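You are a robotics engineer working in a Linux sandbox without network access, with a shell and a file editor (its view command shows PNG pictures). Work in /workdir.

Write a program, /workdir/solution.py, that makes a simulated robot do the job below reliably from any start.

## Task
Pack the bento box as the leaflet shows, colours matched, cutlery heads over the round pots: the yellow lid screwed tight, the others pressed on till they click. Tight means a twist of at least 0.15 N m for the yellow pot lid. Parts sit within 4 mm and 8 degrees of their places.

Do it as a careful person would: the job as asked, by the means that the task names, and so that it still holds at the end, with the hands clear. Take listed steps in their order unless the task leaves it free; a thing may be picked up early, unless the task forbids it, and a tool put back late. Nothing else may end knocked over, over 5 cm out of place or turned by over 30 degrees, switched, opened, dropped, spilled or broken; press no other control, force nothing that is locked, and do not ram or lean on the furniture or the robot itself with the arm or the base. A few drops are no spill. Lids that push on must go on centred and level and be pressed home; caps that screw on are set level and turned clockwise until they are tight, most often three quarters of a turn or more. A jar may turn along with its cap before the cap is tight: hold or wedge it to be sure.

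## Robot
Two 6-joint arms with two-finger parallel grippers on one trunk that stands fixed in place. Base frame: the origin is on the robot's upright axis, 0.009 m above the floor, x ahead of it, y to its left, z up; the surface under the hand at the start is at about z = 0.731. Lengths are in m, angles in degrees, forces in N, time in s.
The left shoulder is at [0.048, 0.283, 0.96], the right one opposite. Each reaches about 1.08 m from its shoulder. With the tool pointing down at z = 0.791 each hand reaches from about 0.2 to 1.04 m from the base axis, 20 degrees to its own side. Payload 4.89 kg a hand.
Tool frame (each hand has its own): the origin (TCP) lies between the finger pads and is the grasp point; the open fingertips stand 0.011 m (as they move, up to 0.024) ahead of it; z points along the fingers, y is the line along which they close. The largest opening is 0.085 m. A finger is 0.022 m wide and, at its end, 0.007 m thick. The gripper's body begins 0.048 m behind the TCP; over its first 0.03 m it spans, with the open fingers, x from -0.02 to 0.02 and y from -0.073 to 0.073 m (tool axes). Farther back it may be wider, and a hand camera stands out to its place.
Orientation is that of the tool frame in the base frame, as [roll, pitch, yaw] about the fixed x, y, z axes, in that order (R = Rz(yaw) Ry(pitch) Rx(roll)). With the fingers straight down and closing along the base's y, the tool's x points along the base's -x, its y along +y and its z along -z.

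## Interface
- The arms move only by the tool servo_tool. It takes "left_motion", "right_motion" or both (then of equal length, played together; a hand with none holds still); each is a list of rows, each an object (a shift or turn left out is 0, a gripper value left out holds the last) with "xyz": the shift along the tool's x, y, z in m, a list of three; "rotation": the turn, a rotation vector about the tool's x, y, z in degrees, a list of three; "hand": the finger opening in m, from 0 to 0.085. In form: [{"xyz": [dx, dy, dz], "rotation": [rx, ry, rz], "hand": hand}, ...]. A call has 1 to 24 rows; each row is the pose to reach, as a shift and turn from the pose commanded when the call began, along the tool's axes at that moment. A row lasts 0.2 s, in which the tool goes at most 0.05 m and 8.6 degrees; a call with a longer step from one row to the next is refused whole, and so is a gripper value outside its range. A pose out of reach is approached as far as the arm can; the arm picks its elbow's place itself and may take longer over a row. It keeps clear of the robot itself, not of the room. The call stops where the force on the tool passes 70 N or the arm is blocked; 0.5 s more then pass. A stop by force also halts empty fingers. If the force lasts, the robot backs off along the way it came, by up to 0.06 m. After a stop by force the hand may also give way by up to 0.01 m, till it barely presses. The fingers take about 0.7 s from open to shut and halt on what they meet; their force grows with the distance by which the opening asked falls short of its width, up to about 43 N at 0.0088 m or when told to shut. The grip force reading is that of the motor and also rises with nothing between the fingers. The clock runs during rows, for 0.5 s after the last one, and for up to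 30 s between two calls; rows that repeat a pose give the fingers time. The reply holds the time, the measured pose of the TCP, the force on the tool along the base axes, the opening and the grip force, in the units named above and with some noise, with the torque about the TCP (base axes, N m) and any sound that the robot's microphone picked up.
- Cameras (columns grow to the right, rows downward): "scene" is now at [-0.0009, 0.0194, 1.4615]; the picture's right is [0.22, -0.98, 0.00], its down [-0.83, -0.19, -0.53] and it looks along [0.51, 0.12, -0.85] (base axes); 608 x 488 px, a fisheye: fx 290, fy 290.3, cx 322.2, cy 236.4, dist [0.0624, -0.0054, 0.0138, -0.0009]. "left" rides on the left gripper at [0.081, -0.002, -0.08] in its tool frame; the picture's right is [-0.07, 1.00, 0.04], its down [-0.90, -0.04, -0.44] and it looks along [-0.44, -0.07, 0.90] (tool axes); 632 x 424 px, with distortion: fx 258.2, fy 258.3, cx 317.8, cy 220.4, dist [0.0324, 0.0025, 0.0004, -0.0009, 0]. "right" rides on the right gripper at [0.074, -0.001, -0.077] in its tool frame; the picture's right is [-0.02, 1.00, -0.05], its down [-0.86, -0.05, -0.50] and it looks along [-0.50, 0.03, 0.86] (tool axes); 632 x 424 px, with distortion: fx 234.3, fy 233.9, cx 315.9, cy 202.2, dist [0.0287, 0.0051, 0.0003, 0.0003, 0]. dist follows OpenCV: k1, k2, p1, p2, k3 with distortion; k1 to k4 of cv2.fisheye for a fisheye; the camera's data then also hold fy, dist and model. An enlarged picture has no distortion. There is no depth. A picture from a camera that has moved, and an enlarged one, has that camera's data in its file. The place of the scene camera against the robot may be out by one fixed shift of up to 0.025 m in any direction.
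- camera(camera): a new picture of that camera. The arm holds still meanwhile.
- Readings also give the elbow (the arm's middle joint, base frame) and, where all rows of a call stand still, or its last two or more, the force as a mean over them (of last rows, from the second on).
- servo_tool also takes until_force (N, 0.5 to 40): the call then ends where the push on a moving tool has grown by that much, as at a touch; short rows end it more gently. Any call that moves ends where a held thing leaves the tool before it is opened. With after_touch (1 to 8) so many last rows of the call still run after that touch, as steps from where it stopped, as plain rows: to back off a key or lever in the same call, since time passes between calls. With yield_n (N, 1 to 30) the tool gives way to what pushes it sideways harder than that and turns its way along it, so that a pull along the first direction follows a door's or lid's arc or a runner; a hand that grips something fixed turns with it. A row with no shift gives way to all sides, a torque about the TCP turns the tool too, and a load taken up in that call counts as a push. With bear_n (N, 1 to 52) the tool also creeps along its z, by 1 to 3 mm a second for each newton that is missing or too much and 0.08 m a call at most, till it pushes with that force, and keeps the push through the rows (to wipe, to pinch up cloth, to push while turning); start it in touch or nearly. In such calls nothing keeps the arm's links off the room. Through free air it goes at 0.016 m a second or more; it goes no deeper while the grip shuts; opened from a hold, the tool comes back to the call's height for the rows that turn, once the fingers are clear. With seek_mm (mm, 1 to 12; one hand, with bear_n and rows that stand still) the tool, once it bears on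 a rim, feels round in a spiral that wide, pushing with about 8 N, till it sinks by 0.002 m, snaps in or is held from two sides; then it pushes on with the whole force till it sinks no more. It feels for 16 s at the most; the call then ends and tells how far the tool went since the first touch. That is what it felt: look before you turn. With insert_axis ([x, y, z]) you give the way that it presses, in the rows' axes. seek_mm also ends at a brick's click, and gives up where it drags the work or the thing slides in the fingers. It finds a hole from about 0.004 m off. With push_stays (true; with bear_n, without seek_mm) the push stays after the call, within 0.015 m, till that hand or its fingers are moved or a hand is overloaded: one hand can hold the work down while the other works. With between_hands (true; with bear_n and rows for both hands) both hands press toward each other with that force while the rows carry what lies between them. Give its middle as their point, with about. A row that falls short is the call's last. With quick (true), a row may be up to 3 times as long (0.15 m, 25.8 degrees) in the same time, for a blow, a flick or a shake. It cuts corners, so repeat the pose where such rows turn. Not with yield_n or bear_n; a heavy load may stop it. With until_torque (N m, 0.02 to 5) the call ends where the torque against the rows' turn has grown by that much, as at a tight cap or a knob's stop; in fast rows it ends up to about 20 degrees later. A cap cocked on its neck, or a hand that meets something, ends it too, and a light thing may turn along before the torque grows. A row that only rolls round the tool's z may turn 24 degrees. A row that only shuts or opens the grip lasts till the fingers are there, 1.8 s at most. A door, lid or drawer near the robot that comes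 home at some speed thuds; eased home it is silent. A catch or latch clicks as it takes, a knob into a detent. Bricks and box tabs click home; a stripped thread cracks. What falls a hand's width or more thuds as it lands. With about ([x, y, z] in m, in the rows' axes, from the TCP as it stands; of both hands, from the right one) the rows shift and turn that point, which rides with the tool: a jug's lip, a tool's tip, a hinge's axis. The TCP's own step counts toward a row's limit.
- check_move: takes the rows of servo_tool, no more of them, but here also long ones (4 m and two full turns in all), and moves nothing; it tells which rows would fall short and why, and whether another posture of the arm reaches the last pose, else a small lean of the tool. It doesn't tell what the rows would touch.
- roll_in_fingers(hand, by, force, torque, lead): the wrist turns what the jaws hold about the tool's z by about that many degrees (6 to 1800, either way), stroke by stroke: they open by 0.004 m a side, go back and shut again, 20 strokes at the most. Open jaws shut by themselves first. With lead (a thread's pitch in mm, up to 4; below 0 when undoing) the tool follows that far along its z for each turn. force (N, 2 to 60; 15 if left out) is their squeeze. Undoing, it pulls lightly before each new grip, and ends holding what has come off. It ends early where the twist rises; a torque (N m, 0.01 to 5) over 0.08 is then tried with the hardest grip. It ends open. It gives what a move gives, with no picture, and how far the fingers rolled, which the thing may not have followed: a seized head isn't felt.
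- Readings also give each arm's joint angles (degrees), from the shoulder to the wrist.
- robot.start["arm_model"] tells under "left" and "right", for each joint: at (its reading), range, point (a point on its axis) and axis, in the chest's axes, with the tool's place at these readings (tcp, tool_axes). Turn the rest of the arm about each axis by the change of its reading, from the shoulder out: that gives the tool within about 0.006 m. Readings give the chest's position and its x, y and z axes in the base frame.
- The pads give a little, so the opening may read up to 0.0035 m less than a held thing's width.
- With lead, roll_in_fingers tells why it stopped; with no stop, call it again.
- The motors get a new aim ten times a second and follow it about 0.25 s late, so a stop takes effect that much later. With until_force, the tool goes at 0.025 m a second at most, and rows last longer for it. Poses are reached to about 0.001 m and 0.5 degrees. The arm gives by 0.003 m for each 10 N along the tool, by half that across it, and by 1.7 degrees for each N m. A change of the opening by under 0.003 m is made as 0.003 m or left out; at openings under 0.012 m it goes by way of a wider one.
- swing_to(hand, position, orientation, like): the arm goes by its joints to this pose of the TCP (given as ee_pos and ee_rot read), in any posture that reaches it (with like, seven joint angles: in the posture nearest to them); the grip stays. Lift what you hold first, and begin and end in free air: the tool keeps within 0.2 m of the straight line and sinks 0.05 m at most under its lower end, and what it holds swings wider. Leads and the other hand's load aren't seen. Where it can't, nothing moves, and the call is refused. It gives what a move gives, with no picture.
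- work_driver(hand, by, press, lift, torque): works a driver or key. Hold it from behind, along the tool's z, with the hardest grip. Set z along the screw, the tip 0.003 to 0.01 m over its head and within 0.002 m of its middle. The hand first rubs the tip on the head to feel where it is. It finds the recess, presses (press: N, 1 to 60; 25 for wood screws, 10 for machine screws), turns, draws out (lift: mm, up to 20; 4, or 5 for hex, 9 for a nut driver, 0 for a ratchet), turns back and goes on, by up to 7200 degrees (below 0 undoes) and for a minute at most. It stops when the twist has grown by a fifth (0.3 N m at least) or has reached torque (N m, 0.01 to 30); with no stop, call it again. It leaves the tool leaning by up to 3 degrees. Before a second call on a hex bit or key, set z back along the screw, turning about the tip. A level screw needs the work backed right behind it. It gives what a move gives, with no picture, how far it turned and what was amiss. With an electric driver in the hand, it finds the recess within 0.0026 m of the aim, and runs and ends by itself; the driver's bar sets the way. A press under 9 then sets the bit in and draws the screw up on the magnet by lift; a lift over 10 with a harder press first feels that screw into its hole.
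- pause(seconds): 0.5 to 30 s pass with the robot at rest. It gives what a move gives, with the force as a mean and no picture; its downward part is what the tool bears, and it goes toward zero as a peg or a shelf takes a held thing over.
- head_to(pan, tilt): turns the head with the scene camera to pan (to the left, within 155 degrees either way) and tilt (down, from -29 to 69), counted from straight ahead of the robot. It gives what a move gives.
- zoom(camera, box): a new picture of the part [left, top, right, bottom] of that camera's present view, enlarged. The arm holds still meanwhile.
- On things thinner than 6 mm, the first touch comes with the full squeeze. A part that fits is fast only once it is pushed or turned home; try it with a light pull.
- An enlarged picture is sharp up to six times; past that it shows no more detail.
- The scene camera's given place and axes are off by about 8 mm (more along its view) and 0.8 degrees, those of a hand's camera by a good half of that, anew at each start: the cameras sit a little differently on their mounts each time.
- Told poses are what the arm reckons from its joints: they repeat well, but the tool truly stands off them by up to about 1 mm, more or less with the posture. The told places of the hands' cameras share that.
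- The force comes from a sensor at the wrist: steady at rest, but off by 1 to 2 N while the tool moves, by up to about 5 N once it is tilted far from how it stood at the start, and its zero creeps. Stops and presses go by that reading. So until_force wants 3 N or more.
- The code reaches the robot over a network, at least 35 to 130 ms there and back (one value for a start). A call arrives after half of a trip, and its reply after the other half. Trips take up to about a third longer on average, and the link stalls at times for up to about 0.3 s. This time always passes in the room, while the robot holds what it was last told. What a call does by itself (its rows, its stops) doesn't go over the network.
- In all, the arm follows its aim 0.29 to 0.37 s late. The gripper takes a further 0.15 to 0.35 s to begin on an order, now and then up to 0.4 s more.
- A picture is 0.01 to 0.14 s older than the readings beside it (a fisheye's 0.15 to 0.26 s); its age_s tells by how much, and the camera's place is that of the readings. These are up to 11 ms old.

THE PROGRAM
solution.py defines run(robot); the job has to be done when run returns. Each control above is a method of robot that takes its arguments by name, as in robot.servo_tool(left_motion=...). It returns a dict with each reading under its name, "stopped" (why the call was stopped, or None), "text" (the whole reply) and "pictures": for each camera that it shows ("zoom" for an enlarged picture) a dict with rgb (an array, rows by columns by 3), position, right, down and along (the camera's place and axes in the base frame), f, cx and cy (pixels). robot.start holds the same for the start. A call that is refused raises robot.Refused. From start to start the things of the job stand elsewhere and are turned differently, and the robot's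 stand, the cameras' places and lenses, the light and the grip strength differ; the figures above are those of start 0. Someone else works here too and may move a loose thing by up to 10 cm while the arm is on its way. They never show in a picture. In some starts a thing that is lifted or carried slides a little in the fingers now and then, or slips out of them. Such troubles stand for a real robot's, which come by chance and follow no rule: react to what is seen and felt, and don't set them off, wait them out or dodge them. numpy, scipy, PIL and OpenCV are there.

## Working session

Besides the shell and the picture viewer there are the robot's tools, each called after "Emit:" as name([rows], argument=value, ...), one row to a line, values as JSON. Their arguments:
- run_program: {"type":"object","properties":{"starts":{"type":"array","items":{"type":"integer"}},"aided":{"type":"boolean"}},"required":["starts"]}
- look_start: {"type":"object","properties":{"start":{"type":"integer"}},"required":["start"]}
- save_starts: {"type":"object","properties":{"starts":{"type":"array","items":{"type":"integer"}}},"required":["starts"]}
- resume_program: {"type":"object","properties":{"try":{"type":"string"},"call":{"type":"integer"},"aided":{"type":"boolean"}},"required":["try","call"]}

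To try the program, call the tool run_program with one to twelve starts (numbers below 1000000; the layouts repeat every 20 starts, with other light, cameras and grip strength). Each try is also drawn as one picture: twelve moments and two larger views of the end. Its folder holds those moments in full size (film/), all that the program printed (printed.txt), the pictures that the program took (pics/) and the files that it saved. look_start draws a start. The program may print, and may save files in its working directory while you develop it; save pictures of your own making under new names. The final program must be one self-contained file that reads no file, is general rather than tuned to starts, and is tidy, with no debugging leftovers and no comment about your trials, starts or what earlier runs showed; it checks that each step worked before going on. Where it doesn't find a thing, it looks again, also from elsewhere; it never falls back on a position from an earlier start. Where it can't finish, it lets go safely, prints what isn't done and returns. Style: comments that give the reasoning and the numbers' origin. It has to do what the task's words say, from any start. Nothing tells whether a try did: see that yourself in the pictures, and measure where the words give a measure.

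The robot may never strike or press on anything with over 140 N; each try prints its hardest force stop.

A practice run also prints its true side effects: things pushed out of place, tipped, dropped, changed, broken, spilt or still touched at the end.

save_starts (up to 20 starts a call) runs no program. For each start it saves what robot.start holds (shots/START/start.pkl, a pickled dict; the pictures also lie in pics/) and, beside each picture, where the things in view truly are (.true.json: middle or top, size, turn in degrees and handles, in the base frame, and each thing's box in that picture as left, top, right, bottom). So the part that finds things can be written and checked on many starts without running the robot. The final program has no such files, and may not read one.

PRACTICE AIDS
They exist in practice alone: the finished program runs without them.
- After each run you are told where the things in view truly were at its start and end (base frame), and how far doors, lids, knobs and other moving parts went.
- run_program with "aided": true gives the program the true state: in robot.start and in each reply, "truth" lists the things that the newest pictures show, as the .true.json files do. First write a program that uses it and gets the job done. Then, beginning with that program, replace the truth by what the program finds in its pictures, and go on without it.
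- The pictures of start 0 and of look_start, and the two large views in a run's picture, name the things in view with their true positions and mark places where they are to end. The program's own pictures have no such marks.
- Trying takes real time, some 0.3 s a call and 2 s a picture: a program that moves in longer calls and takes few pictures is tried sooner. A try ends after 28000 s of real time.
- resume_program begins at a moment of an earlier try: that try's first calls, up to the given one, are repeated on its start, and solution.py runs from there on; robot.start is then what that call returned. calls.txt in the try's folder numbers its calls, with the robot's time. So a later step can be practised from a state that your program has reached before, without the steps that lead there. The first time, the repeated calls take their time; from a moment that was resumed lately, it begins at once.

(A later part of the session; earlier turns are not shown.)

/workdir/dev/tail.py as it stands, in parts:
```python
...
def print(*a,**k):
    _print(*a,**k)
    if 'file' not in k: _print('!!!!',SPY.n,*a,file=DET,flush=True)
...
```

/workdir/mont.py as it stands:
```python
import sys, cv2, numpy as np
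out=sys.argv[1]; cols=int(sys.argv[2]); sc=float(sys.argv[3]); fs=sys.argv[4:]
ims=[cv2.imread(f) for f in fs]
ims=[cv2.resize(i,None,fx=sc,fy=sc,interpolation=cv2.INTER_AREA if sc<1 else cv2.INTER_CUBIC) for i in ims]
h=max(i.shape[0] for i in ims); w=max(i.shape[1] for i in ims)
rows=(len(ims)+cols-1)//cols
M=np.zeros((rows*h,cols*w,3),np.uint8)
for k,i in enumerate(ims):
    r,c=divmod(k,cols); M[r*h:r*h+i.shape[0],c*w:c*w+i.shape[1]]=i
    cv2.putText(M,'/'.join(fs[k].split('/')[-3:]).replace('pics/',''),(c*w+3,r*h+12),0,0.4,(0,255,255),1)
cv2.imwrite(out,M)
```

```bash
cd /workdir && cat src/e_job.py src/f_run.py
```

```text
# ----------------------------------------------------------------------------------- the job

LID_OF = {'lettuce tub': 'green', 'mince tub': 'brown', 'salsa pot': 'red', 'dressing pot': 'yellow'}
STEPS = [['ice pack'], ['divider', 'divider'], list(LID_OF),
         [f'{colour} lid' for colour in LID_OF.values()],
         ['cutlery rest'], ['spoon', 'fork'], ['box lid']]
RACK = Shape((38, 11), 2, 22, 180, [rim('warm', rounded(38, 11, 2), 22)], [])
# Where a part that caught on its guides is tried next (tool axes): steps of about its play.
NUDGES = [pose_of((x * MM, y * MM, 0)) for x, y in (
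    (0, 0.9), (0, -0.9), (1.4, 0), (-1.4, 0), (1.4, 0.9), (-1.4, -0.9), (1.4, -0.9), (-1.4, 0.9),
    (2.8, 0), (-2.8, 0))]
PATIENCE = 4        # setbacks in a row after which the job is given up
KNUCKLE = 0.036     # the knuckles, 38 mm above the fingertips, have to stay over the box's rim


class Part:
    """How a part is taken and where it goes, in nominal millimetres.

    width, tips, top: its width between the pads, the fingertips' lowest and highest level on it,
        and its height there.
    along: the places along it where it may be taken, the best first.
    on, places: what it goes on, and its places (x, y, z, yaw) in that thing's frame.
    entry, proud: the heights over its place at which it meets its guides, and up to which it may
        stand when it has been set between them.
    aside: how far the tool stands off (m, its x and y) so that the part does not hide its place.
    """

    def __init__(self, width, tips, top, along, on, places, entry, proud, aside=(0, 0)):
        self.width, self.tips, self.top, self.along = width, tips, top, along
        self.on, self.places, self.entry, self.proud, self.aside = on, places, entry, proud, aside


PARTS = {
    'ice pack': Part(24, (24, 36), 44, (0,), 'box', [(0, 0, FLOOR, 90)], 68, 14),
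    'divider': Part(4, (26, 38), 44, (0, -12, 12), 'box',
                    [(x, 0, FLOOR, 0) for x in (-58.7, 58.7)], 68, 14, (0, 0.03)),
    'cutlery rest': Part(54, (2, 2), 14, (0, -15, 15, -30, 30), 'box', [(0, 0, 47.5, 0)], 24, 3.5),
    'box lid': Part(16, (19, 27), 34.5, (0,), 'box', [(0, 0, 64, 0)], 8, 3.5, (0, 0.045)),
}
for piece, lane in LANES.items():       # taken between the rest's posts
    PARTS[piece] = Part(12, (2.5, 4), 9, (-22, -10, -38), 'cutlery rest',
                        [(0.7, lane, REST_TOP, 0)], 8, 2.5, (0.035, 0))
for container, hue in LID_OF.items():
    # Round things go in with the fingers along the box, where there is the most room.
    oblong = SHAPES[container].symmetry > 0
    grips = (0, -8, 8) if oblong else (0,)
    PARTS[container] = Part(2 * SHAPES[container].half[1], (26, 33), 38, grips, 'box',
                            [(*SEATS[hue], FLOOR, 0 if oblong else 90)], 6, 2.5)
    PARTS[f'{hue} lid'] = Part(2 * SHAPES[f'{hue} lid'].half[1], (5 if oblong else 3.5, 6), 11,
                               grips, container, [(0, 0, 30, 0)], 9,
                               6.3 if hue == 'yellow' else 3.5, (-0.045, 0))


class Packer(Workplace):
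    def __init__(self, robot):
        super().__init__(robot)
        self.to_do = [list(step) for step in STEPS]
        self.packed = {}        # name: pose in the box's frame
        self.racks = []
        self.failed_grasps = []

    def in_frame(self, x, y, z, yaw=0.0):
        return pose_of(np.multiply((x, y, z), self.mm), yaw)

    def place_of(self, name):
        """Where the next part of this name belongs, in the box's frame."""
        part = PARTS[name]
        place = self.in_frame(*part.places[self.to_do[0].count(name) - 1])
        if name == 'divider':       # its inner slot is in the ice pack, which has 1.5 mm of play
            inner, reach = self.packed['ice pack'][:2, 3], 100 * self.mm * np.sign(place[0, 3])
            return place @ pose_of((*inner / 2, 0), -np.degrees(inner[1] / reach))
        return place if part.on == 'box' else self.packed[part.on] @ place

    # ------------------------------------------------------------------------------- taking

    def room(self, tool, opening, pose):
        """The gap between the gripper and all that stands round the part at pose."""
        things = [(SHAPES[name], place) for name, place in self.loose if apart(place, pose) > 0.015]
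        things += [(BOX, self.box)] + [(RACK, place) for place in self.racks]
        x, y, z = apply(inverse(tool), np.vstack([self.hull(*thing) for thing in things])).T
        gaps = []
        for xs, ys, zs in gripper_blocks(opening):
            # Heights are known better than places, so a gap overhead counts threefold.
            gaps += [np.max([xs[0] - x, x - xs[1], ys[0] - y, y - ys[1], 3 * (z - zs[1])], 0).min(),
                     self.leaflet_gap(apply(tool, list(product(xs, ys, zs))))]
        return min(gaps)

    def hand_for(self, pose):
        return max(self.hands, key=lambda hand: (hand.reaches(pose[:3, 3]), hand.sign * pose[1, 3]))

    def best_grasp(self, name, pose):
        """(merit, hand, tool pose, opening) of the grasp with the most room."""
        part, shape = PARTS[name], SHAPES[name]
        width = part.width * self.mm
        over_rim = self.table + BOX_HEIGHT * self.mm - KNUCKLE - pose[2, 3]
        low, high = np.multiply(part.tips, self.mm)
        if name in LID_OF:
            low = max(low, over_rim - FLOOR * self.mm)
        tips = [low, np.clip(over_rim, low, high)]
        hand = self.hand_for(pose)
        grasps = []
        for along, tip, turn in product(part.along, tips,
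                                        range(0, 360, 180 if shape.symmetry else 15)):
            grip = tool_pose((along * self.mm, 0, tip + tip_reach(width)), turn)
            tools = [pose @ grip]
            if shape.symmetry == 360:
                tools.append(self.box @ self.place_of(name) @ grip)
            # A camera on the robot's side stays clear of the leaflet.
            cost = (MM * (part.along.index(along) + tips.index(tip))
                    + 2 * MM * (yaw_of(tools[0]) / 180) ** 2
                    + sum(abs(hand.wrist(tool)) > WRIST_RANGE for tool in tools)
                    + 10 * MM * sum(apart(tool, tools[0]) < 4 * MM
                                    and abs(turn_between(tool, tools[0])[2]) < 20
                                    for tool in self.failed_grasps))
            for play in (0.012, 0.007) if width > 0.01 else (0.012,):
                merit = min(self.room(tools[0], width + play, pose), 0.005) + 0.3 * play - cost
                grasps.append((merit, hand, tools[0], width + play))
        return max(grasps, key=lambda grasp: grasp[0])

    def hide_packed(self, pictures):
        """Mask those of this step's parts that are in place, as they look like the next one."""
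        for picture, name in product(pictures, self.packed.keys() & STEPS[-len(self.to_do)]):
            picture.hide(self.hull(SHAPES[name], self.box @ self.packed[name], 1.5))

    def recognise(self, picture, pose, distance, heights):
        """The best match near a pose among this step's parts, as (name, pose), or None."""
        self.hide_packed([picture])
        found = [(quality, name, raised(place, z - place[2, 3]))
                 for name, z in product(sorted(set(self.to_do[0])), heights)
                 for quality, place in search(SHAPES[name], self.scale, picture,
                                              around(pose, distance), z)]
        quality, name, place = max(found, key=lambda entry: entry[0], default=(0, None, None))
        return (name, place) if quality > FOUND else None

    def forget(self, pose):
        self.loose = [entry for entry in self.loose if apart(entry[1], pose) > 0.015]

    def wanted(self):
        """This step's parts whose places are known."""
        return [entry for entry in self.loose if entry[0] in self.to_do[0]]

    def look_from_above(self, spot, heights):
        """Look for this step's parts round a spot, with the nearer hand's camera."""
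        hand = self.hand_for(spot)
        self.make_room_for(hand)
        hand.travel(tool_pose((*spot[:2, 3], self.clear_height + 0.07), 0), self.clear_height,
                    opening=0.085)
        seen = self.recognise(hand.look(), spot, 0.17, heights)
        if seen:
            self.forget(seen[1])
            self.loose.append(seen)

    def look_about(self):
        """Look for this step's parts: with the head, then in the box, then all over the table."""
        pictures = self.head_pictures()
        self.spot_box(pictures)
        self.hide_packed(pictures)
        self.survey(pictures, {name for step in self.to_do for name in step})
        if not self.wanted():
            levels = {0, FLOOR, 34, 42, 48, 55}     # the floor and what may stand on it
            self.look_from_above(self.box, [self.table + level * self.mm for level in levels])
        for y, x in product((-0.15, -0.42, 0.15, 0.42), (0.43, 0.66)):
            if not self.wanted():
                self.look_from_above(pose_of((x, y, 0)), [self.stand_height(self.to_do[0][0])])

    def approach(self):
        """Bring a hand over one of this step's parts, and follow the part until it is seen to lie
        still right under the fingers.  Returns its name, its pose and the grasp."""
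        if not self.wanted():
            self.look_about()
        if not self.wanted():
            raise Setback(f'no {self.to_do[0][0]} is to be seen')
        name, pose = max(self.wanted(), key=lambda entry: self.best_grasp(*entry)[0])
        grasp = self.best_grasp(name, pose)
        for near in (False, True, True, True):
            _, hand, tool, opening = grasp
            self.make_room_for(hand)
            height = self.clear_height + (0 if near else 0.04)
            hand.travel(raised(tool, height - tool[2, 3]), height, opening=0.085)
            picture = hand.look(self.hull(SHAPES[name], pose, 25))
            seen = (self.recognise(picture, pose, 0.016, [pose[2, 3]])
                    or self.recognise(hand.look(), pose, 0.13, [pose[2, 3]]))
            self.forget(pose)
            if seen is None:
                self.disproved.append((name, pose))
                raise Setback(f'the {name} is not where it was seen')
            self.forget(seen[1])
            self.loose.append(seen)
            still = near and apart(seen[1], pose) < 3 * MM
            name, pose = seen
            grasp = self.best_grasp(name, pose)
            if still and grasp[1] is hand:
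                return name, pose, grasp
        raise Setback(f'the {name} does not lie still')

    def grips(self, hand, name):
        """Close the fingers, gently on the thin cups.  Returns whether the part is between them."""
        width = PARTS[name].width * self.mm
        squeeze = 0.004 if name in LID_OF else 0.012
        hand.holding = None
        hand.fingers(width - squeeze)
        if -0.75 * min(squeeze, width, 0.006) < hand.opening - width < 2 * MM:
            hand.holding = name
        return hand.holding == name

    def take(self):
        """Grip one of this step's parts.  Returns the hand, the part's name and its pose."""
        name, pose, (_, hand, tool, opening) = self.approach()
        hand.move(raised(tool, self.clear_height - tool[2, 3]), opening=opening)
        top = pose[2, 3] + PARTS[name].top * self.mm
        met = hand.feel(raised(tool, top + tip_reach(opening) + 4 * MM - tool[2, 3]), step=5 * MM)
        seen, support = fit_standing(SHAPES[name], self.scale,
                                     [hand.look(self.hull(SHAPES[name], pose, 12))], pose)
        if support < LIKELY or apart(seen, pose) > 2.5 * MM:
            raise Setback(f'the {name} is no longer where it was seen')
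        if met or hand.feel(tool, step=3 * MM) or not self.grips(hand, name):
            self.failed_grasps.append(tool)
            hand.fingers(opening)
            raise Setback(f'the fingers did not get round the {name}')
        self.forget(pose)
        pose = pose_of((*seen[:2, 3], pose[2, 3]), yaw_of(seen if SHAPES[name].symmetry else tool))
        if name == 'divider':
            self.racks.append(raised(pose, self.table - pose[2, 3]))
        return hand, name, pose

    def lift(self, hand, name, pose):
        """Returns the part's pose in the hand."""
        held = inverse(tool_pose(hand.position, yaw_of(hand.pose))) @ pose
        held[1, 3], held[:3, :3] = 0, held[:3, :3].round()    # the pads centre it and square it
        hand.rise(0.02, step=0.006)
        above = raised(hand.aim, self.carry_height - (hand.pose @ held)[2, 3])
        hand.move(above, self.before_leaflet(name, above), step=0.015)
        return held

    def before_leaflet(self, name, tool):
        """The nearest pose from which a carried part can be turned and moved aside freely."""
        radius = max(np.linalg.norm(SHAPES[name].half) * self.mm, 0.07)
        overlap = (inverse(self.leaflet) @ tool)[0, 3] + radius - 0.03   # it leans away that far
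        return pose_of(-max(overlap, 0) * self.leaflet[:3, 0]) @ tool

    # ------------------------------------------------------------------------------ placing

    @property
    def carry_height(self):
        """Height of a carried part's underside: low, in case it should fall."""
        return self.table + BOX_HEIGHT * self.mm + 0.012

    def over(self, goal, held):
        return raised(goal, self.carry_height - (goal @ held)[2, 3])

    def goal_for(self, hand, name, held, like=None):
        """The tool pose that puts the held part in its place; of equal ones, the nearest to the
        yaw 'like', else the one with the camera on the robot's side."""
        turns = (0,) if SHAPES[name].symmetry == 360 else (0, 180)
        goals = [self.box @ self.place_of(name) @ pose_of(yaw=turn) @ inverse(held) for turn in turns]
        return min(goals, key=lambda goal: (abs(hand.wrist(goal)) > WRIST_RANGE,
                                            abs(wrap(yaw_of(goal) - (like or 0)))))

    def find_box(self, hand, tool, aside=0.0, cover=None):
        """Measure the box with the tool at this height and turn.  The camera sees little behind
        itself, so it goes over the near wall.  cover: what the hand holds, in the tool's frame."""
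        for enough in (0.7, 0.45):
            back = abs((inverse(self.box) @ tool)[:2, 0]) @ BOX_HALF * self.mm - hand.mount[0, 3]
            station = pose_of((*(self.box - tool)[:2, 3], 0)) @ tool
            hand.travel(station @ pose_of((back - 0.005, aside, 0)), station[2, 3])
            picture = hand.look(self.hull(BOX, self.box, 15), cover=cover)
            pose, support = fit_pose(BOX, self.scale, [picture], self.box, (2, 2, 0.3), (0, 0, 2))
            if support > enough:
                self.note_box(pose)
                return picture
            self.spot_box([hand.look(cover=cover), self.head.enlarge(
                told_pose(self.head.lens), self.hull(BOX, self.box, 120))])
        raise Setback('the box is not where it was')

    def sight_held(self, hand, name, held):
        """The part's pose in the hand.  It may have slid down between the pads, less likely in
        any other way, so a move is believed only where it fits the picture that much better."""
        shape = SHAPES[name]
        picture = hand.look(self.hull(shape, hand.pose @ held, 14))

        def fit(along, drop, free_along, free_drop):
            guess = hand.pose @ pose_of((along * MM, 0, drop * MM)) @ held
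            return fit_pose(shape, self.scale, [picture], guess, (free_along, 0.4, free_drop),
                            (0.1, free_along / 8, 0.2 if shape.symmetry else 0), pivot=hand.pose)

        def merit(entry):
            move = inverse(hand.pose) @ entry[0] @ inverse(held)
            along, _, drop = move[:3, 3] / MM
            return entry[1] - 0.03 * (abs(along) + tilt_of(move) + max(-drop, 0.2 * drop))

        fits = [fit(0, 0, 0.5, 0.2)] + [fit(0, drop, 0.2, 5) for drop in (0, 5, 10)]
        fits += [fit(along, 4, 5, 5) for along in (0, -6, 6)]
        pose, support = max(fits, key=merit)
        if support < FOUND:
            raise Setback(f'the {name} is not seen in the fingers')
        return inverse(hand.pose) @ pose

    def remeasure(self, name, pictures, shift):
        """Update the pose of a packed part that may have shifted (mm, along and across it)."""
        shape = RIBS if name == 'ice pack' else SHAPES[name].without_foot()
        self.hide_packed(pictures)
        pose, support = fit_pose(shape, self.scale, pictures, self.box @ self.packed[name],
                                 (*shift, 0), (0, 0, 1 if shape.symmetry else 0), 3.0)
        if support > LIKELY:
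            self.packed[name] = inverse(self.box) @ pose

    def sight(self, hand, name, held):
        """From over the rim, measure the box, what the part goes on, and the held part."""
        part, cover = PARTS[name], self.hull(SHAPES[name], held, 4)
        pictures = [self.find_box(hand, self.over(self.goal_for(hand, name, held), held),
                                  part.aside[1], cover)]
        if name == 'divider':
            self.remeasure('ice pack', pictures, (1.5, 0))
        elif part.on != 'box':
            hover = self.over(self.goal_for(hand, name, held, yaw_of(hand.pose)), held)
            hand.move(hover @ pose_of((*part.aside, 0)))
            base = self.hull(SHAPES[part.on], self.box @ self.packed[part.on], 12)
            pictures.append(hand.look(base, cover=cover))
            # The hand hides all that would tell where the rest lies lengthwise.
            self.remeasure(part.on, pictures, (0 if name in LANES else 1, 1))
        return self.sight_held(hand, name, held)

    def lower(self, hand, goal, part, nudges, seek=False):
        """Lower the held part until it stands.  If it catches on its guides, it is lifted and
        tried a little aside, or with seek slid about on them.  Returns whether it stands at the
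        right depth."""
        def height():
            return hand.position[2] - goal[2, 3]

        proud, beyond = part.proud * self.mm, -3.5 * MM
        # A finger's sloping back may brush the box's rim on the way, which stops the first call.
        hand.feel(raised(goal, part.entry * self.mm + 3 * MM), step=4 * MM)
        hand.feel(raised(goal, beyond - 1.5 * MM), step=1.5 * MM)
        if seek and height() > proud:
            hand.bear(8, seek_mm=4)
        for nudge in nudges:
            if height() > proud:
                hand.move(raised(hand.aim, 3 * MM), raised(goal @ nudge, height() + 4 * MM))
                hand.feel(raised(goal @ nudge, beyond - 1.5 * MM), step=1.5 * MM)
        return beyond < height() <= proud and np.linalg.norm(turn_between(goal, hand.pose)) < 4

    def box_is_there(self, hand, cover):
        """Whether the box has stood still while the hand went down into it."""
        picture = hand.look(cover=cover)
        return fit_pose(BOX, self.scale, [picture], self.box, (2, 2, 0.3), (0, 0, 2))[1] > LIKELY

    def off_the_wall(self, name, goal, held):
        """A finger is 13 mm thick, and a tub's lid leaves a nominal 12.4 mm to the box's wall.  So
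        the hand leans inward, about the lid's inner edge; once let go, the lid drops level."""
        inward = np.sign((self.box - goal)[:3, 3] @ goal[:3, 1])
        lean = 2.3 * max(0, 13.3 - 12.4 * self.scale)
        edge = pose_of((0, inward * SHAPES[name].half[1] * self.mm, held[2, 3]))
        return goal @ edge @ twist((0, 0, 0), (inward * np.radians(lean), 0, 0)) @ inverse(edge)

    def nudges(self, name, goal):
        """A divider's outer end enters its slot first, so it is first swung about that end."""
        if name != 'divider':
            return NUDGES
        end = inverse(goal) @ self.box @ self.in_frame(109 * np.sign(self.place_of(name)[0, 3]), 0, 0)
        return [end @ pose_of(yaw=yaw) @ inverse(end) for yaw in (0.8, -0.8)] + NUDGES

    def set_in(self, hand, name, held):
        part = PARTS[name]
        cramped = part.on.endswith('tub')
        for attempt in range(3):
            held = self.sight(hand, name, held)
            goal = self.goal_for(hand, name, held, yaw_of(hand.pose))
            if cramped:
                goal = self.off_the_wall(name, goal, held)
            hover = self.over(goal, held)
            hand.move(hover, step=0.02)
            # A part that has slid in the fingers also stops high, so it is soon looked at again.
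            # Seeking can swivel a long part in the fingers, so there it comes last.
            if self.lower(hand, goal, part, self.nudges(name, goal)[:None if attempt else 4],
                          seek=attempt >= (0 if cramped else 1 if 'lid' in name else 2)):
                if apart(hand.pose, goal) > 3 * MM:     # seeking drags the light box along
                    self.box[:2, 3] += (hand.pose - goal)[:2, 3]
                on_floor = part.places[0][2] == FLOOR   # where the depth is right anywhere
                if attempt or not on_floor or self.box_is_there(hand, self.hull(SHAPES[name], held)):
                    return
            hand.move(raised(hand.aim, 0.01), hover, step=0.008)
        raise Setback(f'the {name} does not go in')

    def put_back(self, hand, name, tool):
        """Set the held part down where it was taken or, failing that, where it is."""
        above = raised(tool, self.carry_height - self.table)
        try:
            hand.travel(self.before_leaflet(name, above), above[2, 3])
            hand.move(above)
            self.lower(hand, tool, PARTS[name], NUDGES)
        except Setback:
            if self.grips(hand, name):
                hand.holding = None
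                hand.feel(raised(hand.aim, tool[2, 3] - hand.aim[2, 3]))

    def let_go(self, hand, name):
        hand.holding = None
        hand.relax()
        hand.fingers(max(PARTS[name].width * self.mm + 0.003, 0.014))
        self.withdraw(hand)

    def withdraw(self, hand):
        if hand.position[2] < self.clear_height + 0.02:
            hand.rise(0.015, step=0.004)
            hand.rise(max(0.01, self.clear_height - hand.position[2]))

    def lean_on(self, hand, name, yaw):
        """Set the shut fingertips on the middle of a lid.  Returns how high the lid stands."""
        pose = self.box @ self.place_of(name)
        goal = tool_pose(pose[:3, 3] + (PARTS[name].top * self.mm + tip_reach(0)) * UP, yaw)
        hand.move(raised(goal, hand.position[2] - goal[2, 3]))
        if hand.opening > 2 * MM:
            hand.fingers(0)
        if not hand.feel(raised(goal, 0.008), step=5 * MM):
            hand.feel(raised(goal, -0.004), step=1.5 * MM)
        height = hand.position[2] - goal[2, 3]
        if not -2.5 * MM < height < (PARTS[name].proud + 1.5) * self.mm:
            raise Setback(f'the {name} does not lie true')
        return height

    def press_home(self, hand, name, clicks):
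        """Press until the lid has clicked, or at least has sunk as it does then.  Push fits take
        up to 45 N."""
        height = self.lean_on(hand, name, yaw_of(hand.pose))
        for force in (15, 30, 52):
            hand.bear(force)
            if hand.clicks > clicks:
                break
        hand.lift_off()
        if hand.clicks == clicks:
            sunk = height - self.lean_on(hand, name, yaw_of(hand.pose))
            hand.lift_off()
            if sunk < 0.9 * MM:
                raise Setback(f'the {name} does not click')

    def screw_tight(self, hand):
        """There is no room to hold the pot, so it is wedged by pressing it on the box's floor.
        A grip slides at 25 N, too little for that, so the fingertips turn the lid from on top.
        Each newton holds the pot with about 0.006 N m."""
        def stroke(force, torque):
            heights.append(self.lean_on(hand, 'yellow lid', 72))
            stopped = hand.screw(144, force, torque)
            hand.lift_off()
            return stopped

        heights = []
        if not (any(stroke(30, 0.12) and heights[-1] < 2.5 * MM for _ in range(8))
                and any(stroke(52, torque) for torque in (0.24, 0.24, 0.21, 0.18, 0.16))):
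            raise Setback('the yellow lid does not get tight')

    def inspect(self, hand, name):
        """Check in a picture that the part is in its place, and note its exact pose."""
        shape, place = SHAPES[name].without_foot(), self.place_of(name)
        enough = 0.45 if name in ('ice pack', 'divider') else 0.65      # slots shade their ends
        for side, turn in enumerate((0, 90)):
            above = tool_pose((*hand.position[:2], self.clear_height + 0.03),
                              wrap(yaw_of(self.box @ place) + turn, 180))
            hand.travel(above, above[2, 3], opening=0.085)
            pictures = [] if name == 'box lid' else [self.find_box(hand, above)]
            above[:2, 3] = (self.box @ place)[:2, 3]
            hand.move(above @ pose_of((shape.half[side] * self.mm - hand.mount[0, 3] - 0.012, 0, 0)))
            pictures.append(hand.look(self.hull(shape, self.box @ place, 12)))
            pose, support = fit_pose(shape, self.scale, pictures[-1:], self.box @ place, (2, 2, 0),
                                     (0, 0, 2 if shape.symmetry else 0), 3.0)
            if support < enough or colour_match(shape, self.scale, pictures[-1], pose) < FOUND:
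                continue
            if name in LANES:       # the rest may have slid along with it
                for picture in pictures:
                    picture.hide(self.hull(shape, pose, 1.5))
                self.remeasure('cutlery rest', pictures, (2, 2))
            if apart(pose, self.box @ self.place_of(name)) < 3.5 * MM:
                self.packed[name] = inverse(self.box) @ pose
                return
        raise Setback(f'the {name} is not seen in its place')

    def pack_one(self):
        hand, name, pose = self.take()
        grasp, clicks = hand.pose, hand.clicks
        try:
            self.set_in(hand, name, self.lift(hand, name, pose))
            if name == 'yellow lid':    # the fingers keep it level until its thread has caught
                hand.screw(48, 8, 0.15)
        except Setback:
            if self.grips(hand, name):
                self.put_back(hand, name, grasp)
            self.let_go(hand, name)
            below = hand.pose @ inverse(grasp) @ pose
            self.loose.append((name, pose_of((*below[:2, 3], pose[2, 3]), yaw_of(below))))
            raise
        self.let_go(hand, name)
        if name == 'yellow lid':
            self.screw_tight(hand)
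        elif name.endswith('lid'):
            self.press_home(hand, name, clicks)
        self.inspect(hand, name)
        self.to_do[0].remove(name)
        self.to_do = [step for step in self.to_do if step]

    def pack(self):
        setbacks = 0
        while self.to_do:
            try:
                self.pack_one()
                setbacks = 0
            except Setback as setback:
                setbacks += 1
                if setbacks == PATIENCE:
                    raise
                print(f'{setback}; trying again')
                for hand in self.hands:
                    self.withdraw(hand)


def run(robot):
    packer = Packer(robot)
    try:
        packer.set_up()
        packer.pack()
        print('The bento box is packed and shut.')
    except (Setback, robot.Refused) as reason:
        print(f"Giving up: {reason}.  Not done: {', '.join(sum(packer.to_do, []))}.")
    for hand in packer.hands:
        try:
            packer.park(hand)
        except (Setback, robot.Refused) as reason:
            print(f'The {hand.side} hand is not parked: {reason}.')
```

```bash
cd /workdir && cat dev/tail.py dev/off.py dev/v.sh dev/s.sh dev/ed.py; ls dev
```

```text
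# ------------------------------------------------------------------ development wrapper
import pickle, time, os, traceback, json
CFG=json.load(open('/workdir/dev/cfg.json'))
DET=open('detail.txt','w')
def det(*a): print(*a,file=DET,flush=True)
def f1(v,n=1): return '['+' '.join('%.*f'%(n,x) for x in np.ravel(v))+']'
class Spy:
    def __init__(s,robot): s.r=robot; s.n=0; s.start=robot.start; s.Refused=robot.Refused; s.truth=None
    def __getattr__(s,name):
        if name.startswith('__'): raise AttributeError(name)
        def call(**kw):
            rep=getattr(s.r,name)(**kw); s.n+=1
            if rep.get('truth'): s.truth=rep['truth']
            if name=='servo_tool':
                side='left' if 'left_motion' in kw else 'right'; rows=kw[side+'_motion']
                import inspect as I
                who='<'.join(f.function for f in I.stack(0)[2:7] if f.function not in ('follow','pack_one','pack','run','w','<module>','_run_code','_run_module_as_main'))
                extra=[l for l in rep['text'].split('\n') if not l.startswith(('clock','left_','right_','chest','head pan','left joints','right joints'))]
                det(s.n,side[0],who,len(rows),{k:v for k,v in kw.items() if 'motion' not in k} or '','p',f1(np.array(rep[side+'_ee_pos'])*1000),f1(rep[side+'_ee_rot']),'F',f1(rep[side+'_wrist_force']),'T',f1(rep[side+'_wrist_torque'],2),'w %.1f/%.0f'%(rep[side+'_gripper_width']*1000,rep[side+'_finger_force']),' | '.join(l[:18] if 'as much as was asked' in l else l[:CFG.get('txt',200)] for l in extra))
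            return rep
        return call
SPY=None; PICS=[]
_pi=Picture.__init__
def pi(self,data,camera):
    _pi(self,data,camera); self.n=SPY.n; self.data=data; self.fits=[]; self.truth=SPY.truth; PICS.append(self)
    flush(6)
Picture.__init__=pi
def flush(keep):
    os.makedirs('dbg',exist_ok=True)
    while len(PICS)>keep:
        p=PICS.pop(0)
        im=p.data['rgb'].copy(); im[p.clear==0]=im[p.clear==0]*0.7+30
        best={}
        for name,shape,scale,pose,sup in p.fits:
            if sup>=best.get(name,(0,0,0,0.3))[3]: best[name]=(shape,scale,pose,sup)
        for k,(name,(shape,scale,pose,sup)) in enumerate(best.items()):
            T=inverse(p.pose)@sized(pose,scale); pts,ac,c=shape.outline(inverse(T)[:3,3])
            for u,v in p.pixels(apply(T,pts[c])):
                if abs(u)<5000 and abs(v)<5000: cv2.circle(im,(int(u*16),int(v*16)),18,(255,0,255),-1,cv2.LINE_AA,4)
            cv2.putText(im,'%s %.2f'%(name,sup),(3,30+14*k),0,0.45,(255,255,0),1)
        cv2.imwrite('dbg/%03d.jpg'%p.n,im[...,::-1])
        pickle.dump(dict(data=p.data,clear=np.packbits(p.clear),camera=p.camera.name,err=p.camera.error,truth=p.truth,fits=[(n,sc,po,su) for n,sh,sc,po,su in p.fits]),open('dbg/%03d.pkl'%p.n,'wb'))
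_fp=fit_pose
def fit_pose(shape,scale,pictures,pose,shift,turn,*a,**k):
    r=_fp(shape,scale,pictures,pose,shift,turn,*a,**k)
    name=next((n for n,s in list(SHAPES.items())+[('box',BOX),('ribs',RIBS)] if s.patches is shape.patches),getattr(shape,'name','other'))
    for p in pictures: p.fits.append((name,shape,scale,r[0],r[1]))
    import sys
    f=sys._getframe(1); who=f.f_code.co_name
    if who=='fit_standing': who=f.f_back.f_code.co_name
    if who=='fit': who='held'
    if who!='search':
        d=inverse(pose)@r[0]
        det('   ',pictures[0].n,'fit',who,name,'%.2f'%r[1],'d',f1(d[:3,3]*1000),f1(turn_between(pose,r[0])),'at',f1(r[0][:3,3]*1000),'%.1f'%yaw_of(r[0]))
    return r
_se=search
def search(shape,scale,picture,*a,**k):
    r=_se(shape,scale,picture,*a,**k)
    if picture.camera.name!='scene' and shape is not DOTS and r and r[0][0]>0.3:
        det('   ',picture.n,'search',next((n for n,s in SHAPES.items() if s is shape),'other'),f1([q for q,_ in r],2),f1(r[0][1][:3,3]*1000),'%.1f'%yaw_of(r[0][1]))
    return r
def wrapm(cls,name,fn):
    o=getattr(cls,name)
    def w(self,*a,**k):
        r=o(self,*a,**k); fn(self,r,*a); return r
    setattr(cls,name,w)
def state(w):
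    os.makedirs('state',exist_ok=True)
    d={k:v for k,v in w.__dict__.items() if k not in('robot','hands','head')}
    pickle.dump(dict(d=d,start=SPY.start,err=[c.error for c in (w.head,w.hands[0].camera,w.hands[1].camera)]),open('state/%d.pkl'%SPY.n,'wb'))
wrapm(Packer,'approach',lambda w,r:det('== approach',r[0],f1(r[1][:3,3]*1000),'%.1f'%yaw_of(r[1]),'merit %.1f'%(r[2][0]*1000),'room %.1f'%(1000*w.room(r[2][2],r[2][3],r[1]))))
wrapm(Packer,'lower',lambda w,r,hand,goal,*a:det('== lower',hand.holding,r,'off',f1(1000*apply(inverse(goal),hand.position)),f1(turn_between(goal,hand.pose))))
wrapm(Packer,'lean_on',lambda w,r,hand,name,yaw:det('== lean',name,'%.1f'%(1000*r)))
TN={'spoon':'travel spoon','fork':'travel fork','green lid':'green tub lid','brown lid':'brown tub lid','red lid':'red pot lid','yellow lid':'yellow pot lid','box lid':'bento lid'}
def truly(name,near):
    c=[t for t in SPY.truth or [] if t['name']==TN.get(name,name)]
    return min(c,key=lambda t:np.linalg.norm(np.array(t['centre'])-near)) if c else None
def sh(w,r,hand,name,held):
    mid=(0,0,{'box lid':18.1}.get(name,SHAPES[name].height/2)*w.mm)
    a,b=apply(held,mid),apply(r,mid); t=truly(name,hand.position)
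    det('== held',name,'seen',f1(1000*(b-a)),'tilt %.1f'%tilt_of(hand.pose@r),*(('true',f1(1000*(apply(inverse(hand.pose),t['centre'])-a)),t['tilt']) if t else ()))
wrapm(Packer,'sight_held',sh)
_print=print
def print(*a,**k):
    _print(*a,**k)
    if 'file' not in k: _print('!!!!',SPY.n,*a,file=DET,flush=True)
def done(w,r): state(w); det('==== state',SPY.n,'left',w.to_do[:1],'cpu %.0f'%time.process_time())
wrapm(Packer,'pack_one',done); wrapm(Packer,'set_up',done)
def run(robot):
    global SPY
    SPY=Spy(robot)
    resumed=robot.start.get('clock',1)>0
    if resumed:
        S=pickle.load(open(CFG['state'],'rb')); SPY.start=S['start']; n0=int(os.path.basename(CFG['state'])[:-4])
    w=Packer(SPY)
    try:
        if resumed:
            w.__dict__.update(S['d'])
            for c,e in zip((w.head,w.hands[0].camera,w.hands[1].camera),S['err']): c.error=e
            SPY.n=n0; rep=SPY.pause(seconds=0.5)
            for h in w.hands: h.read(rep)
        else:
            w.set_up()
            det('leaflet',f1(w.leaflet[:2,3]*1000),yaw_of(w.leaflet),w.leaflet_half)
            det('scale %.4f table %.4f'%(w.scale,w.table),'; '.join('%s %s %d'%(n,f1(p[:2,3]*1000,0),yaw_of(p)) for n,p in w.loose))
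        if resumed and CFG.get('exec'): exec(open(CFG['exec']).read(),dict(globals(),w=w))
        else: w.pack()
        for h in w.hands: w.park(h)
    except Setback as e:
        print('gave up:',e)
        for h in w.hands: h.look()
    except Exception:
        det(traceback.format_exc()); print(traceback.format_exc()[-120:])
    finally:
        flush(0); print('left:',w.to_do,'calls',SPY.n,'cpu %.0f'%time.process_time())
import pickle,sys,time,glob,numpy as np,cv2
src=''.join(open(f).read() for f in sorted(glob.glob('/workdir/src/[a-z]_*.py')))
exec(src,globals())
sys.path.insert(0,'/workdir/dev')
from show import montage,save
class Cam:
    def __init__(s,name,err): s.name=name; s.error=err
def load(path):
    D=pickle.load(open(path,'rb'))
    cams={n:Cam(n,e) for n,e in D['err'].items()}
    pics=[]
    for d in D['log']:
        p=Picture(d,cams[d['camera']]); p.data=d; pics.append(p)
        if 'clear' in d: p.clear=d['clear']
    return D,cams,pics
def draw(p,items,scale,im=None):
    if im is None:
        im=(p.rgb*255).astype(np.uint8).copy()
        im[p.clear==0]=im[p.clear==0]*0.6+40
    for shape,pose in items:
        T=inverse(p.pose)@sized(pose,scale)
        pts,ac,c=shape.outline(inverse(T)[:3,3])
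        for u,v in p.pixels(apply(T,pts[c])):
            if abs(u)<5000 and abs(v)<5000: cv2.circle(im,(int(u*16),int(v*16)),14,(255,0,255),-1,cv2.LINE_AA,4)
    return im
def loadp(path):
    D=pickle.load(open(path,'rb')); p=Picture(D['data'],Cam(D['camera'],D['err']))
    p.clear=np.unpackbits(D['clear'])[:p.clear.size].reshape(p.clear.shape); p.D=D
    return p
def f1(v,n=1): return '['+' '.join('%.*f'%(n,x) for x in np.ravel(v))+']'
# compact view of a run's detail: v.sh RUN FROM TO
awk -v a=${2:-0} -v b=${3:-9999} '{ if ($1 ~ /^[0-9]+$/) n=$1; if (n>=a && n<=b) print }' /workdir/runs/${1%_*}_start$(echo $1 | grep -q _ && echo ${1#*_} || echo "*")/detail.txt | grep -v "travel<\|<take .*/0 $\|rise<take" | sed "s/{'until_force': 4.0}//; s/  */ /g" | cut -c1-${W:-260}
python3 /workdir/dev/sum.py $1 | grep "^##\|^!!\|scale\|NUDG\|SEEK\|LOW\|seen\|NO\|room -\|yellow" | sed "s/ | h\([0-9-]\)/ h\1/g" | cut -c1-250
A,B,C,D,J=['/workdir/src/'+n+'.py' for n in ('a_shapes','b_vision','c_hands','d_scene','e_job')]
T='/workdir/dev/tail.py'
def sub(p,a,b):
    s=open(p).read(); assert a in s,(p,a); open(p,'w').write(s.replace(a,b))
def cut(p,a,b,new):
    s=open(p).read(); i=s.index(a); j=s.index(b,i+1) if b else len(s); open(p,'w').write(s[:i]+new+s[j:])
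base0.py
base1.py
build.sh
cfg.json
check.py
check2.py
colors.py
cols.py
dims.py
ed.py
expo.py
final.sh
held.py
k.sh
leaf.py
leaf2.py
leaf3.py
leaf4.py
leaf5.py
leaf6.py
m1.py
m2.py
m3.py
m4.py
m5.py
m6.py
m7.py
miss.py
off.py
refit.py
s.sh
shots.py
show.py
sum.py
t1.py
t2.py
t3.py
tail.py
tail_survey.py
v.sh
w2.py
w3.py
w4.py
w5.py
w6.py
wall.py
x1.py
x2.py
x3.py
```

```bash
cd /workdir && ls runs/031_start44 runs/031_start44/dbg | head -80; grep "^scale\|^leaflet" runs/031_start44/detail.txt runs/031_start103/detail.txt; sh dev/v.sh 031_44 80 111; cat runs/031_start44/printed.txt | tail -40 | cut -c1-250
```

```text
runs/031_start44:
calls.txt
dbg
detail.txt
film
film.png
pics
printed.txt
solution.py
state

runs/031_start44/dbg:
003.jpg
003.pkl
004.jpg
004.pkl
005.jpg
005.pkl
007.jpg
007.pkl
009.jpg
009.pkl
011.jpg
011.pkl
013.jpg
013.pkl
015.jpg
015.pkl
025.jpg
025.pkl
028.jpg
028.pkl
030.jpg
030.pkl
032.jpg
032.pkl
034.jpg
034.pkl
036.jpg
036.pkl
046.jpg
046.pkl
048.jpg
048.pkl
049.jpg
049.pkl
050.jpg
050.pkl
051.jpg
051.pkl
052.jpg
052.pkl
054.jpg
054.pkl
056.jpg
056.pkl
059.jpg
059.pkl
065.jpg
065.pkl
066.jpg
066.pkl
072.jpg
072.pkl
078.jpg
078.pkl
080.jpg
080.pkl
083.jpg
083.pkl
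084.jpg
084.pkl
087.jpg
087.pkl
088.jpg
088.pkl
090.jpg
090.pkl
091.jpg
091.pkl
runs/031_start44/detail.txt:leaflet [874.0 55.1] 4.0 0.24816717066602437
runs/031_start44/detail.txt:scale 1.0146 table 0.7461 lettuce tub [610 -111] 59; ice pack [443 13] 111; red lid [525 -343] 0; yellow lid [465 -116] 0; dressing pot [554 -429] 0; green lid [753 -267] 94; spoon [395 229] 100; cutlery rest [535 368] -99; mince tub [542 -213] 164; brown lid [644 -239] -2; box lid [722 416] 0; fork [382 452] -85; divider [695 -610] 138; divider [894 285] 13; salsa pot [762 29] 0
runs/031_start103/detail.txt:leaflet [802.5 -55.9] -9.0 0.22228134680319914
runs/031_start103/detail.txt:scale 1.0349 table 0.7432 green lid [373 -472] 118; ice pack [382 -185] 73; red lid [464 -532] 0; cutlery rest [431 241] -100; brown lid [653 -438] 22; lettuce tub [510 -275] 87; salsa pot [639 -521] 0; spoon [340 90] -96; yellow lid [460 -606] 0; mince tub [386 -337] 156; fork [362 276] -103; divider [266 -450] 90; box lid [617 202] 178; dressing pot [727 -233] 0; divider [814 -266] 166
 80 fit inspect ice pack 0.62 d [0.3 0.2 0.0] [0.0 0.0 0.0] at [588.0 78.1 750.2] -164.8
==== state 80 left [['divider', 'divider']] cpu 28
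 84 search divider [0.38 0.37 0.31 0.28] [576.9 -649.7 751.7] 57.0
!!!! 84 the divider is not where it was seen; trying again
 87 search divider [0.40 0.40 0.25] [890.8 280.4 751.7] 5.7
 88 search divider [0.67 0.67 0.33 0.26] [890.3 280.4 751.7] 5.7
 90 search divider [0.35 0.19 0.08] [891.2 274.0 751.7] 7.9
 91 search divider [0.49 0.33 0.20 0.00] [991.3 284.9 751.7] 0.4
!!!! 91 the divider is not where it was seen; trying again
92 l move<rise<withdraw 5 p [878.8 279.7 877.6] [-179.8 -0.2 -174.3] F [-0.4 0.1 -0.3] T [0.01 -0.02 -0.01] w 85.3/0 
93 l move<rise<withdraw 2 p [878.7 279.7 887.5] [-179.8 -0.2 -174.3] F [-0.3 0.3 -0.3] T [-0.04 -0.03 -0.01] w 85.3/0 
!!!! 100 the divider is not where it was seen; trying again
 103 search divider [0.67 0.67 0.33] [925.2 -169.3 751.7] -1.3
 105 search divider [0.53 0.53 0.32 0.29] [924.9 -169.0 751.7] -0.6
== approach divider [924.9 -169.0 751.7] -0.6 merit -16.2 room -17.8
107 r feel<take 8 p [911.8 -168.8 861.1] [-179.8 -0.2 179.4] F [0.8 -1.0 0.1] T [0.15 0.11 0.00] w 15.6/0 stopped in row 2 (
 108 fit take divider 0.53 d [1.2 -0.0 -0.0] [0.0 0.0 0.3] at [926.1 -169.1 751.7] -0.3
!!!! 109 gave up: the fingers did not get round the divider
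!!!! 111 left: [['divider', 'divider'], ['lettuce tub', 'mince tub', 'salsa pot', 'dressing pot'], ['green lid', 'brown lid', 'red lid', 'yellow lid'], ['cutlery rest'], ['spoon', 'fork'], ['box lid']] calls 111 cpu 50
the divider is not where it was seen; trying again
the divider is not where it was seen; trying again
the divider is not where it was seen; trying again
gave up: the fingers did not get round the divider
left: [['divider', 'divider'], ['lettuce tub', 'mince tub', 'salsa pot', 'dressing pot'], ['green lid', 'brown lid', 'red lid', 'yellow lid'], ['cutlery rest'], ['spoon', 'fork'], ['box lid']] calls 111 cpu 50
```

```bash
cd /workdir && python3 mont.py tmp/a.png 3 1.0 runs/031_start44/dbg/048.jpg runs/031_start44/dbg/049.jpg runs/031_start44/dbg/050.jpg runs/031_start103/dbg/048.jpg runs/031_start103/dbg/049.jpg runs/031_start103/dbg/050.jpg; python3 -c "
import cv2; print(cv2.imread('tmp/a.png').shape)"
```

```text
(368, 1101, 3)[ WARN:0@0.013] global loadsave.cpp:275 findDecoder imread_('runs/031_start103/dbg/049.jpg'): can't open/read file: check file path/integrity
Traceback (most recent call last):
  File "/workdir/mont.py", line 4, in <module>
    ims=[cv2.resize(i,None,fx=sc,fy=sc,interpolation=cv2.INTER_AREA if sc<1 else cv2.INTER_CUBIC) for i in ims]
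         ~~~~~~~~~~^^^^^^^^^^^^^^^^^^^^^^^^^^^^^^^^^^^^^^^^^^^^^^^^^^^^^^^^^^^^^^^^^^^^^^^^^^^^^^
cv2.error: OpenCV(4.12.0) /io/opencv/modules/imgproc/src/resize.cpp:4208: error: (-215:Assertion failed) !ssize.empty() in function 'resize'
```

View /workdir/tmp/a.png

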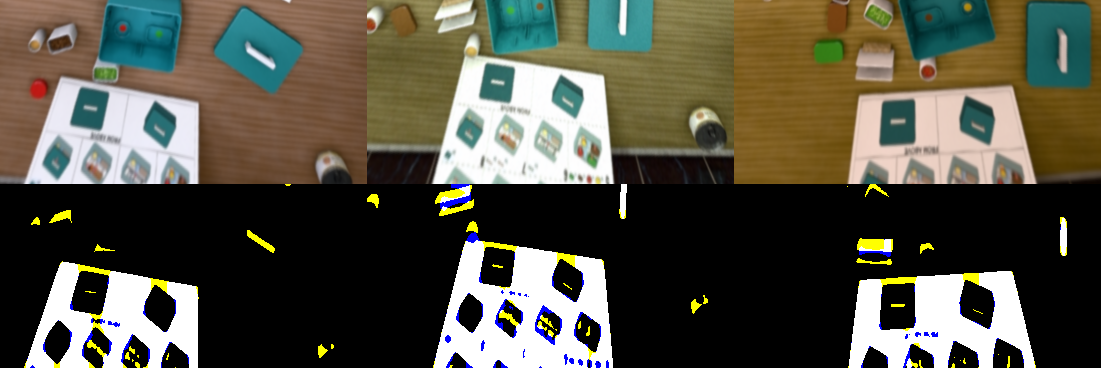

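```bash
cd /workdir && ls runs/031_start103/dbg/*.jpg | xargs -n1 basename | tr '\n' ' '; python3 mont.py tmp/a.png 3 1.0 runs/031_start44/dbg/048.jpg runs/031_start44/dbg/049.jpg runs/031_start44/dbg/050.jpg runs/031_start103/dbg/051.jpg runs/031_start103/dbg/052.jpg runs/031_start103/dbg/050.jpg; python3 -c "
import cv2; print(cv2.imread('tmp/a.png').shape)"
```

```text
003.jpg 004.jpg 005.jpg 007.jpg 009.jpg 011.jpg 013.jpg 015.jpg 026.jpg 029.jpg 031.jpg 033.jpg 035.jpg 037.jpg 048.jpg 050.jpg 051.jpg 052.jpg 053.jpg 054.jpg 056.jpg 058.jpg 061.jpg 068.jpg 069.jpg 075.jpg 081.jpg 083.jpg 085.jpg 086.jpg 088.jpg 089.jpg 091.jpg 092.jpg 094.jpg 095.jpg 097.jpg 101.jpg 103.jpg 104.jpg 106.jpg 107.jpg 109.jpg 113.jpg 115.jpg 116.jpg 118.jpg 119.jpg 121.jpg 122.jpg 123.jpg 124.jpg (1216, 1824, 3)
```

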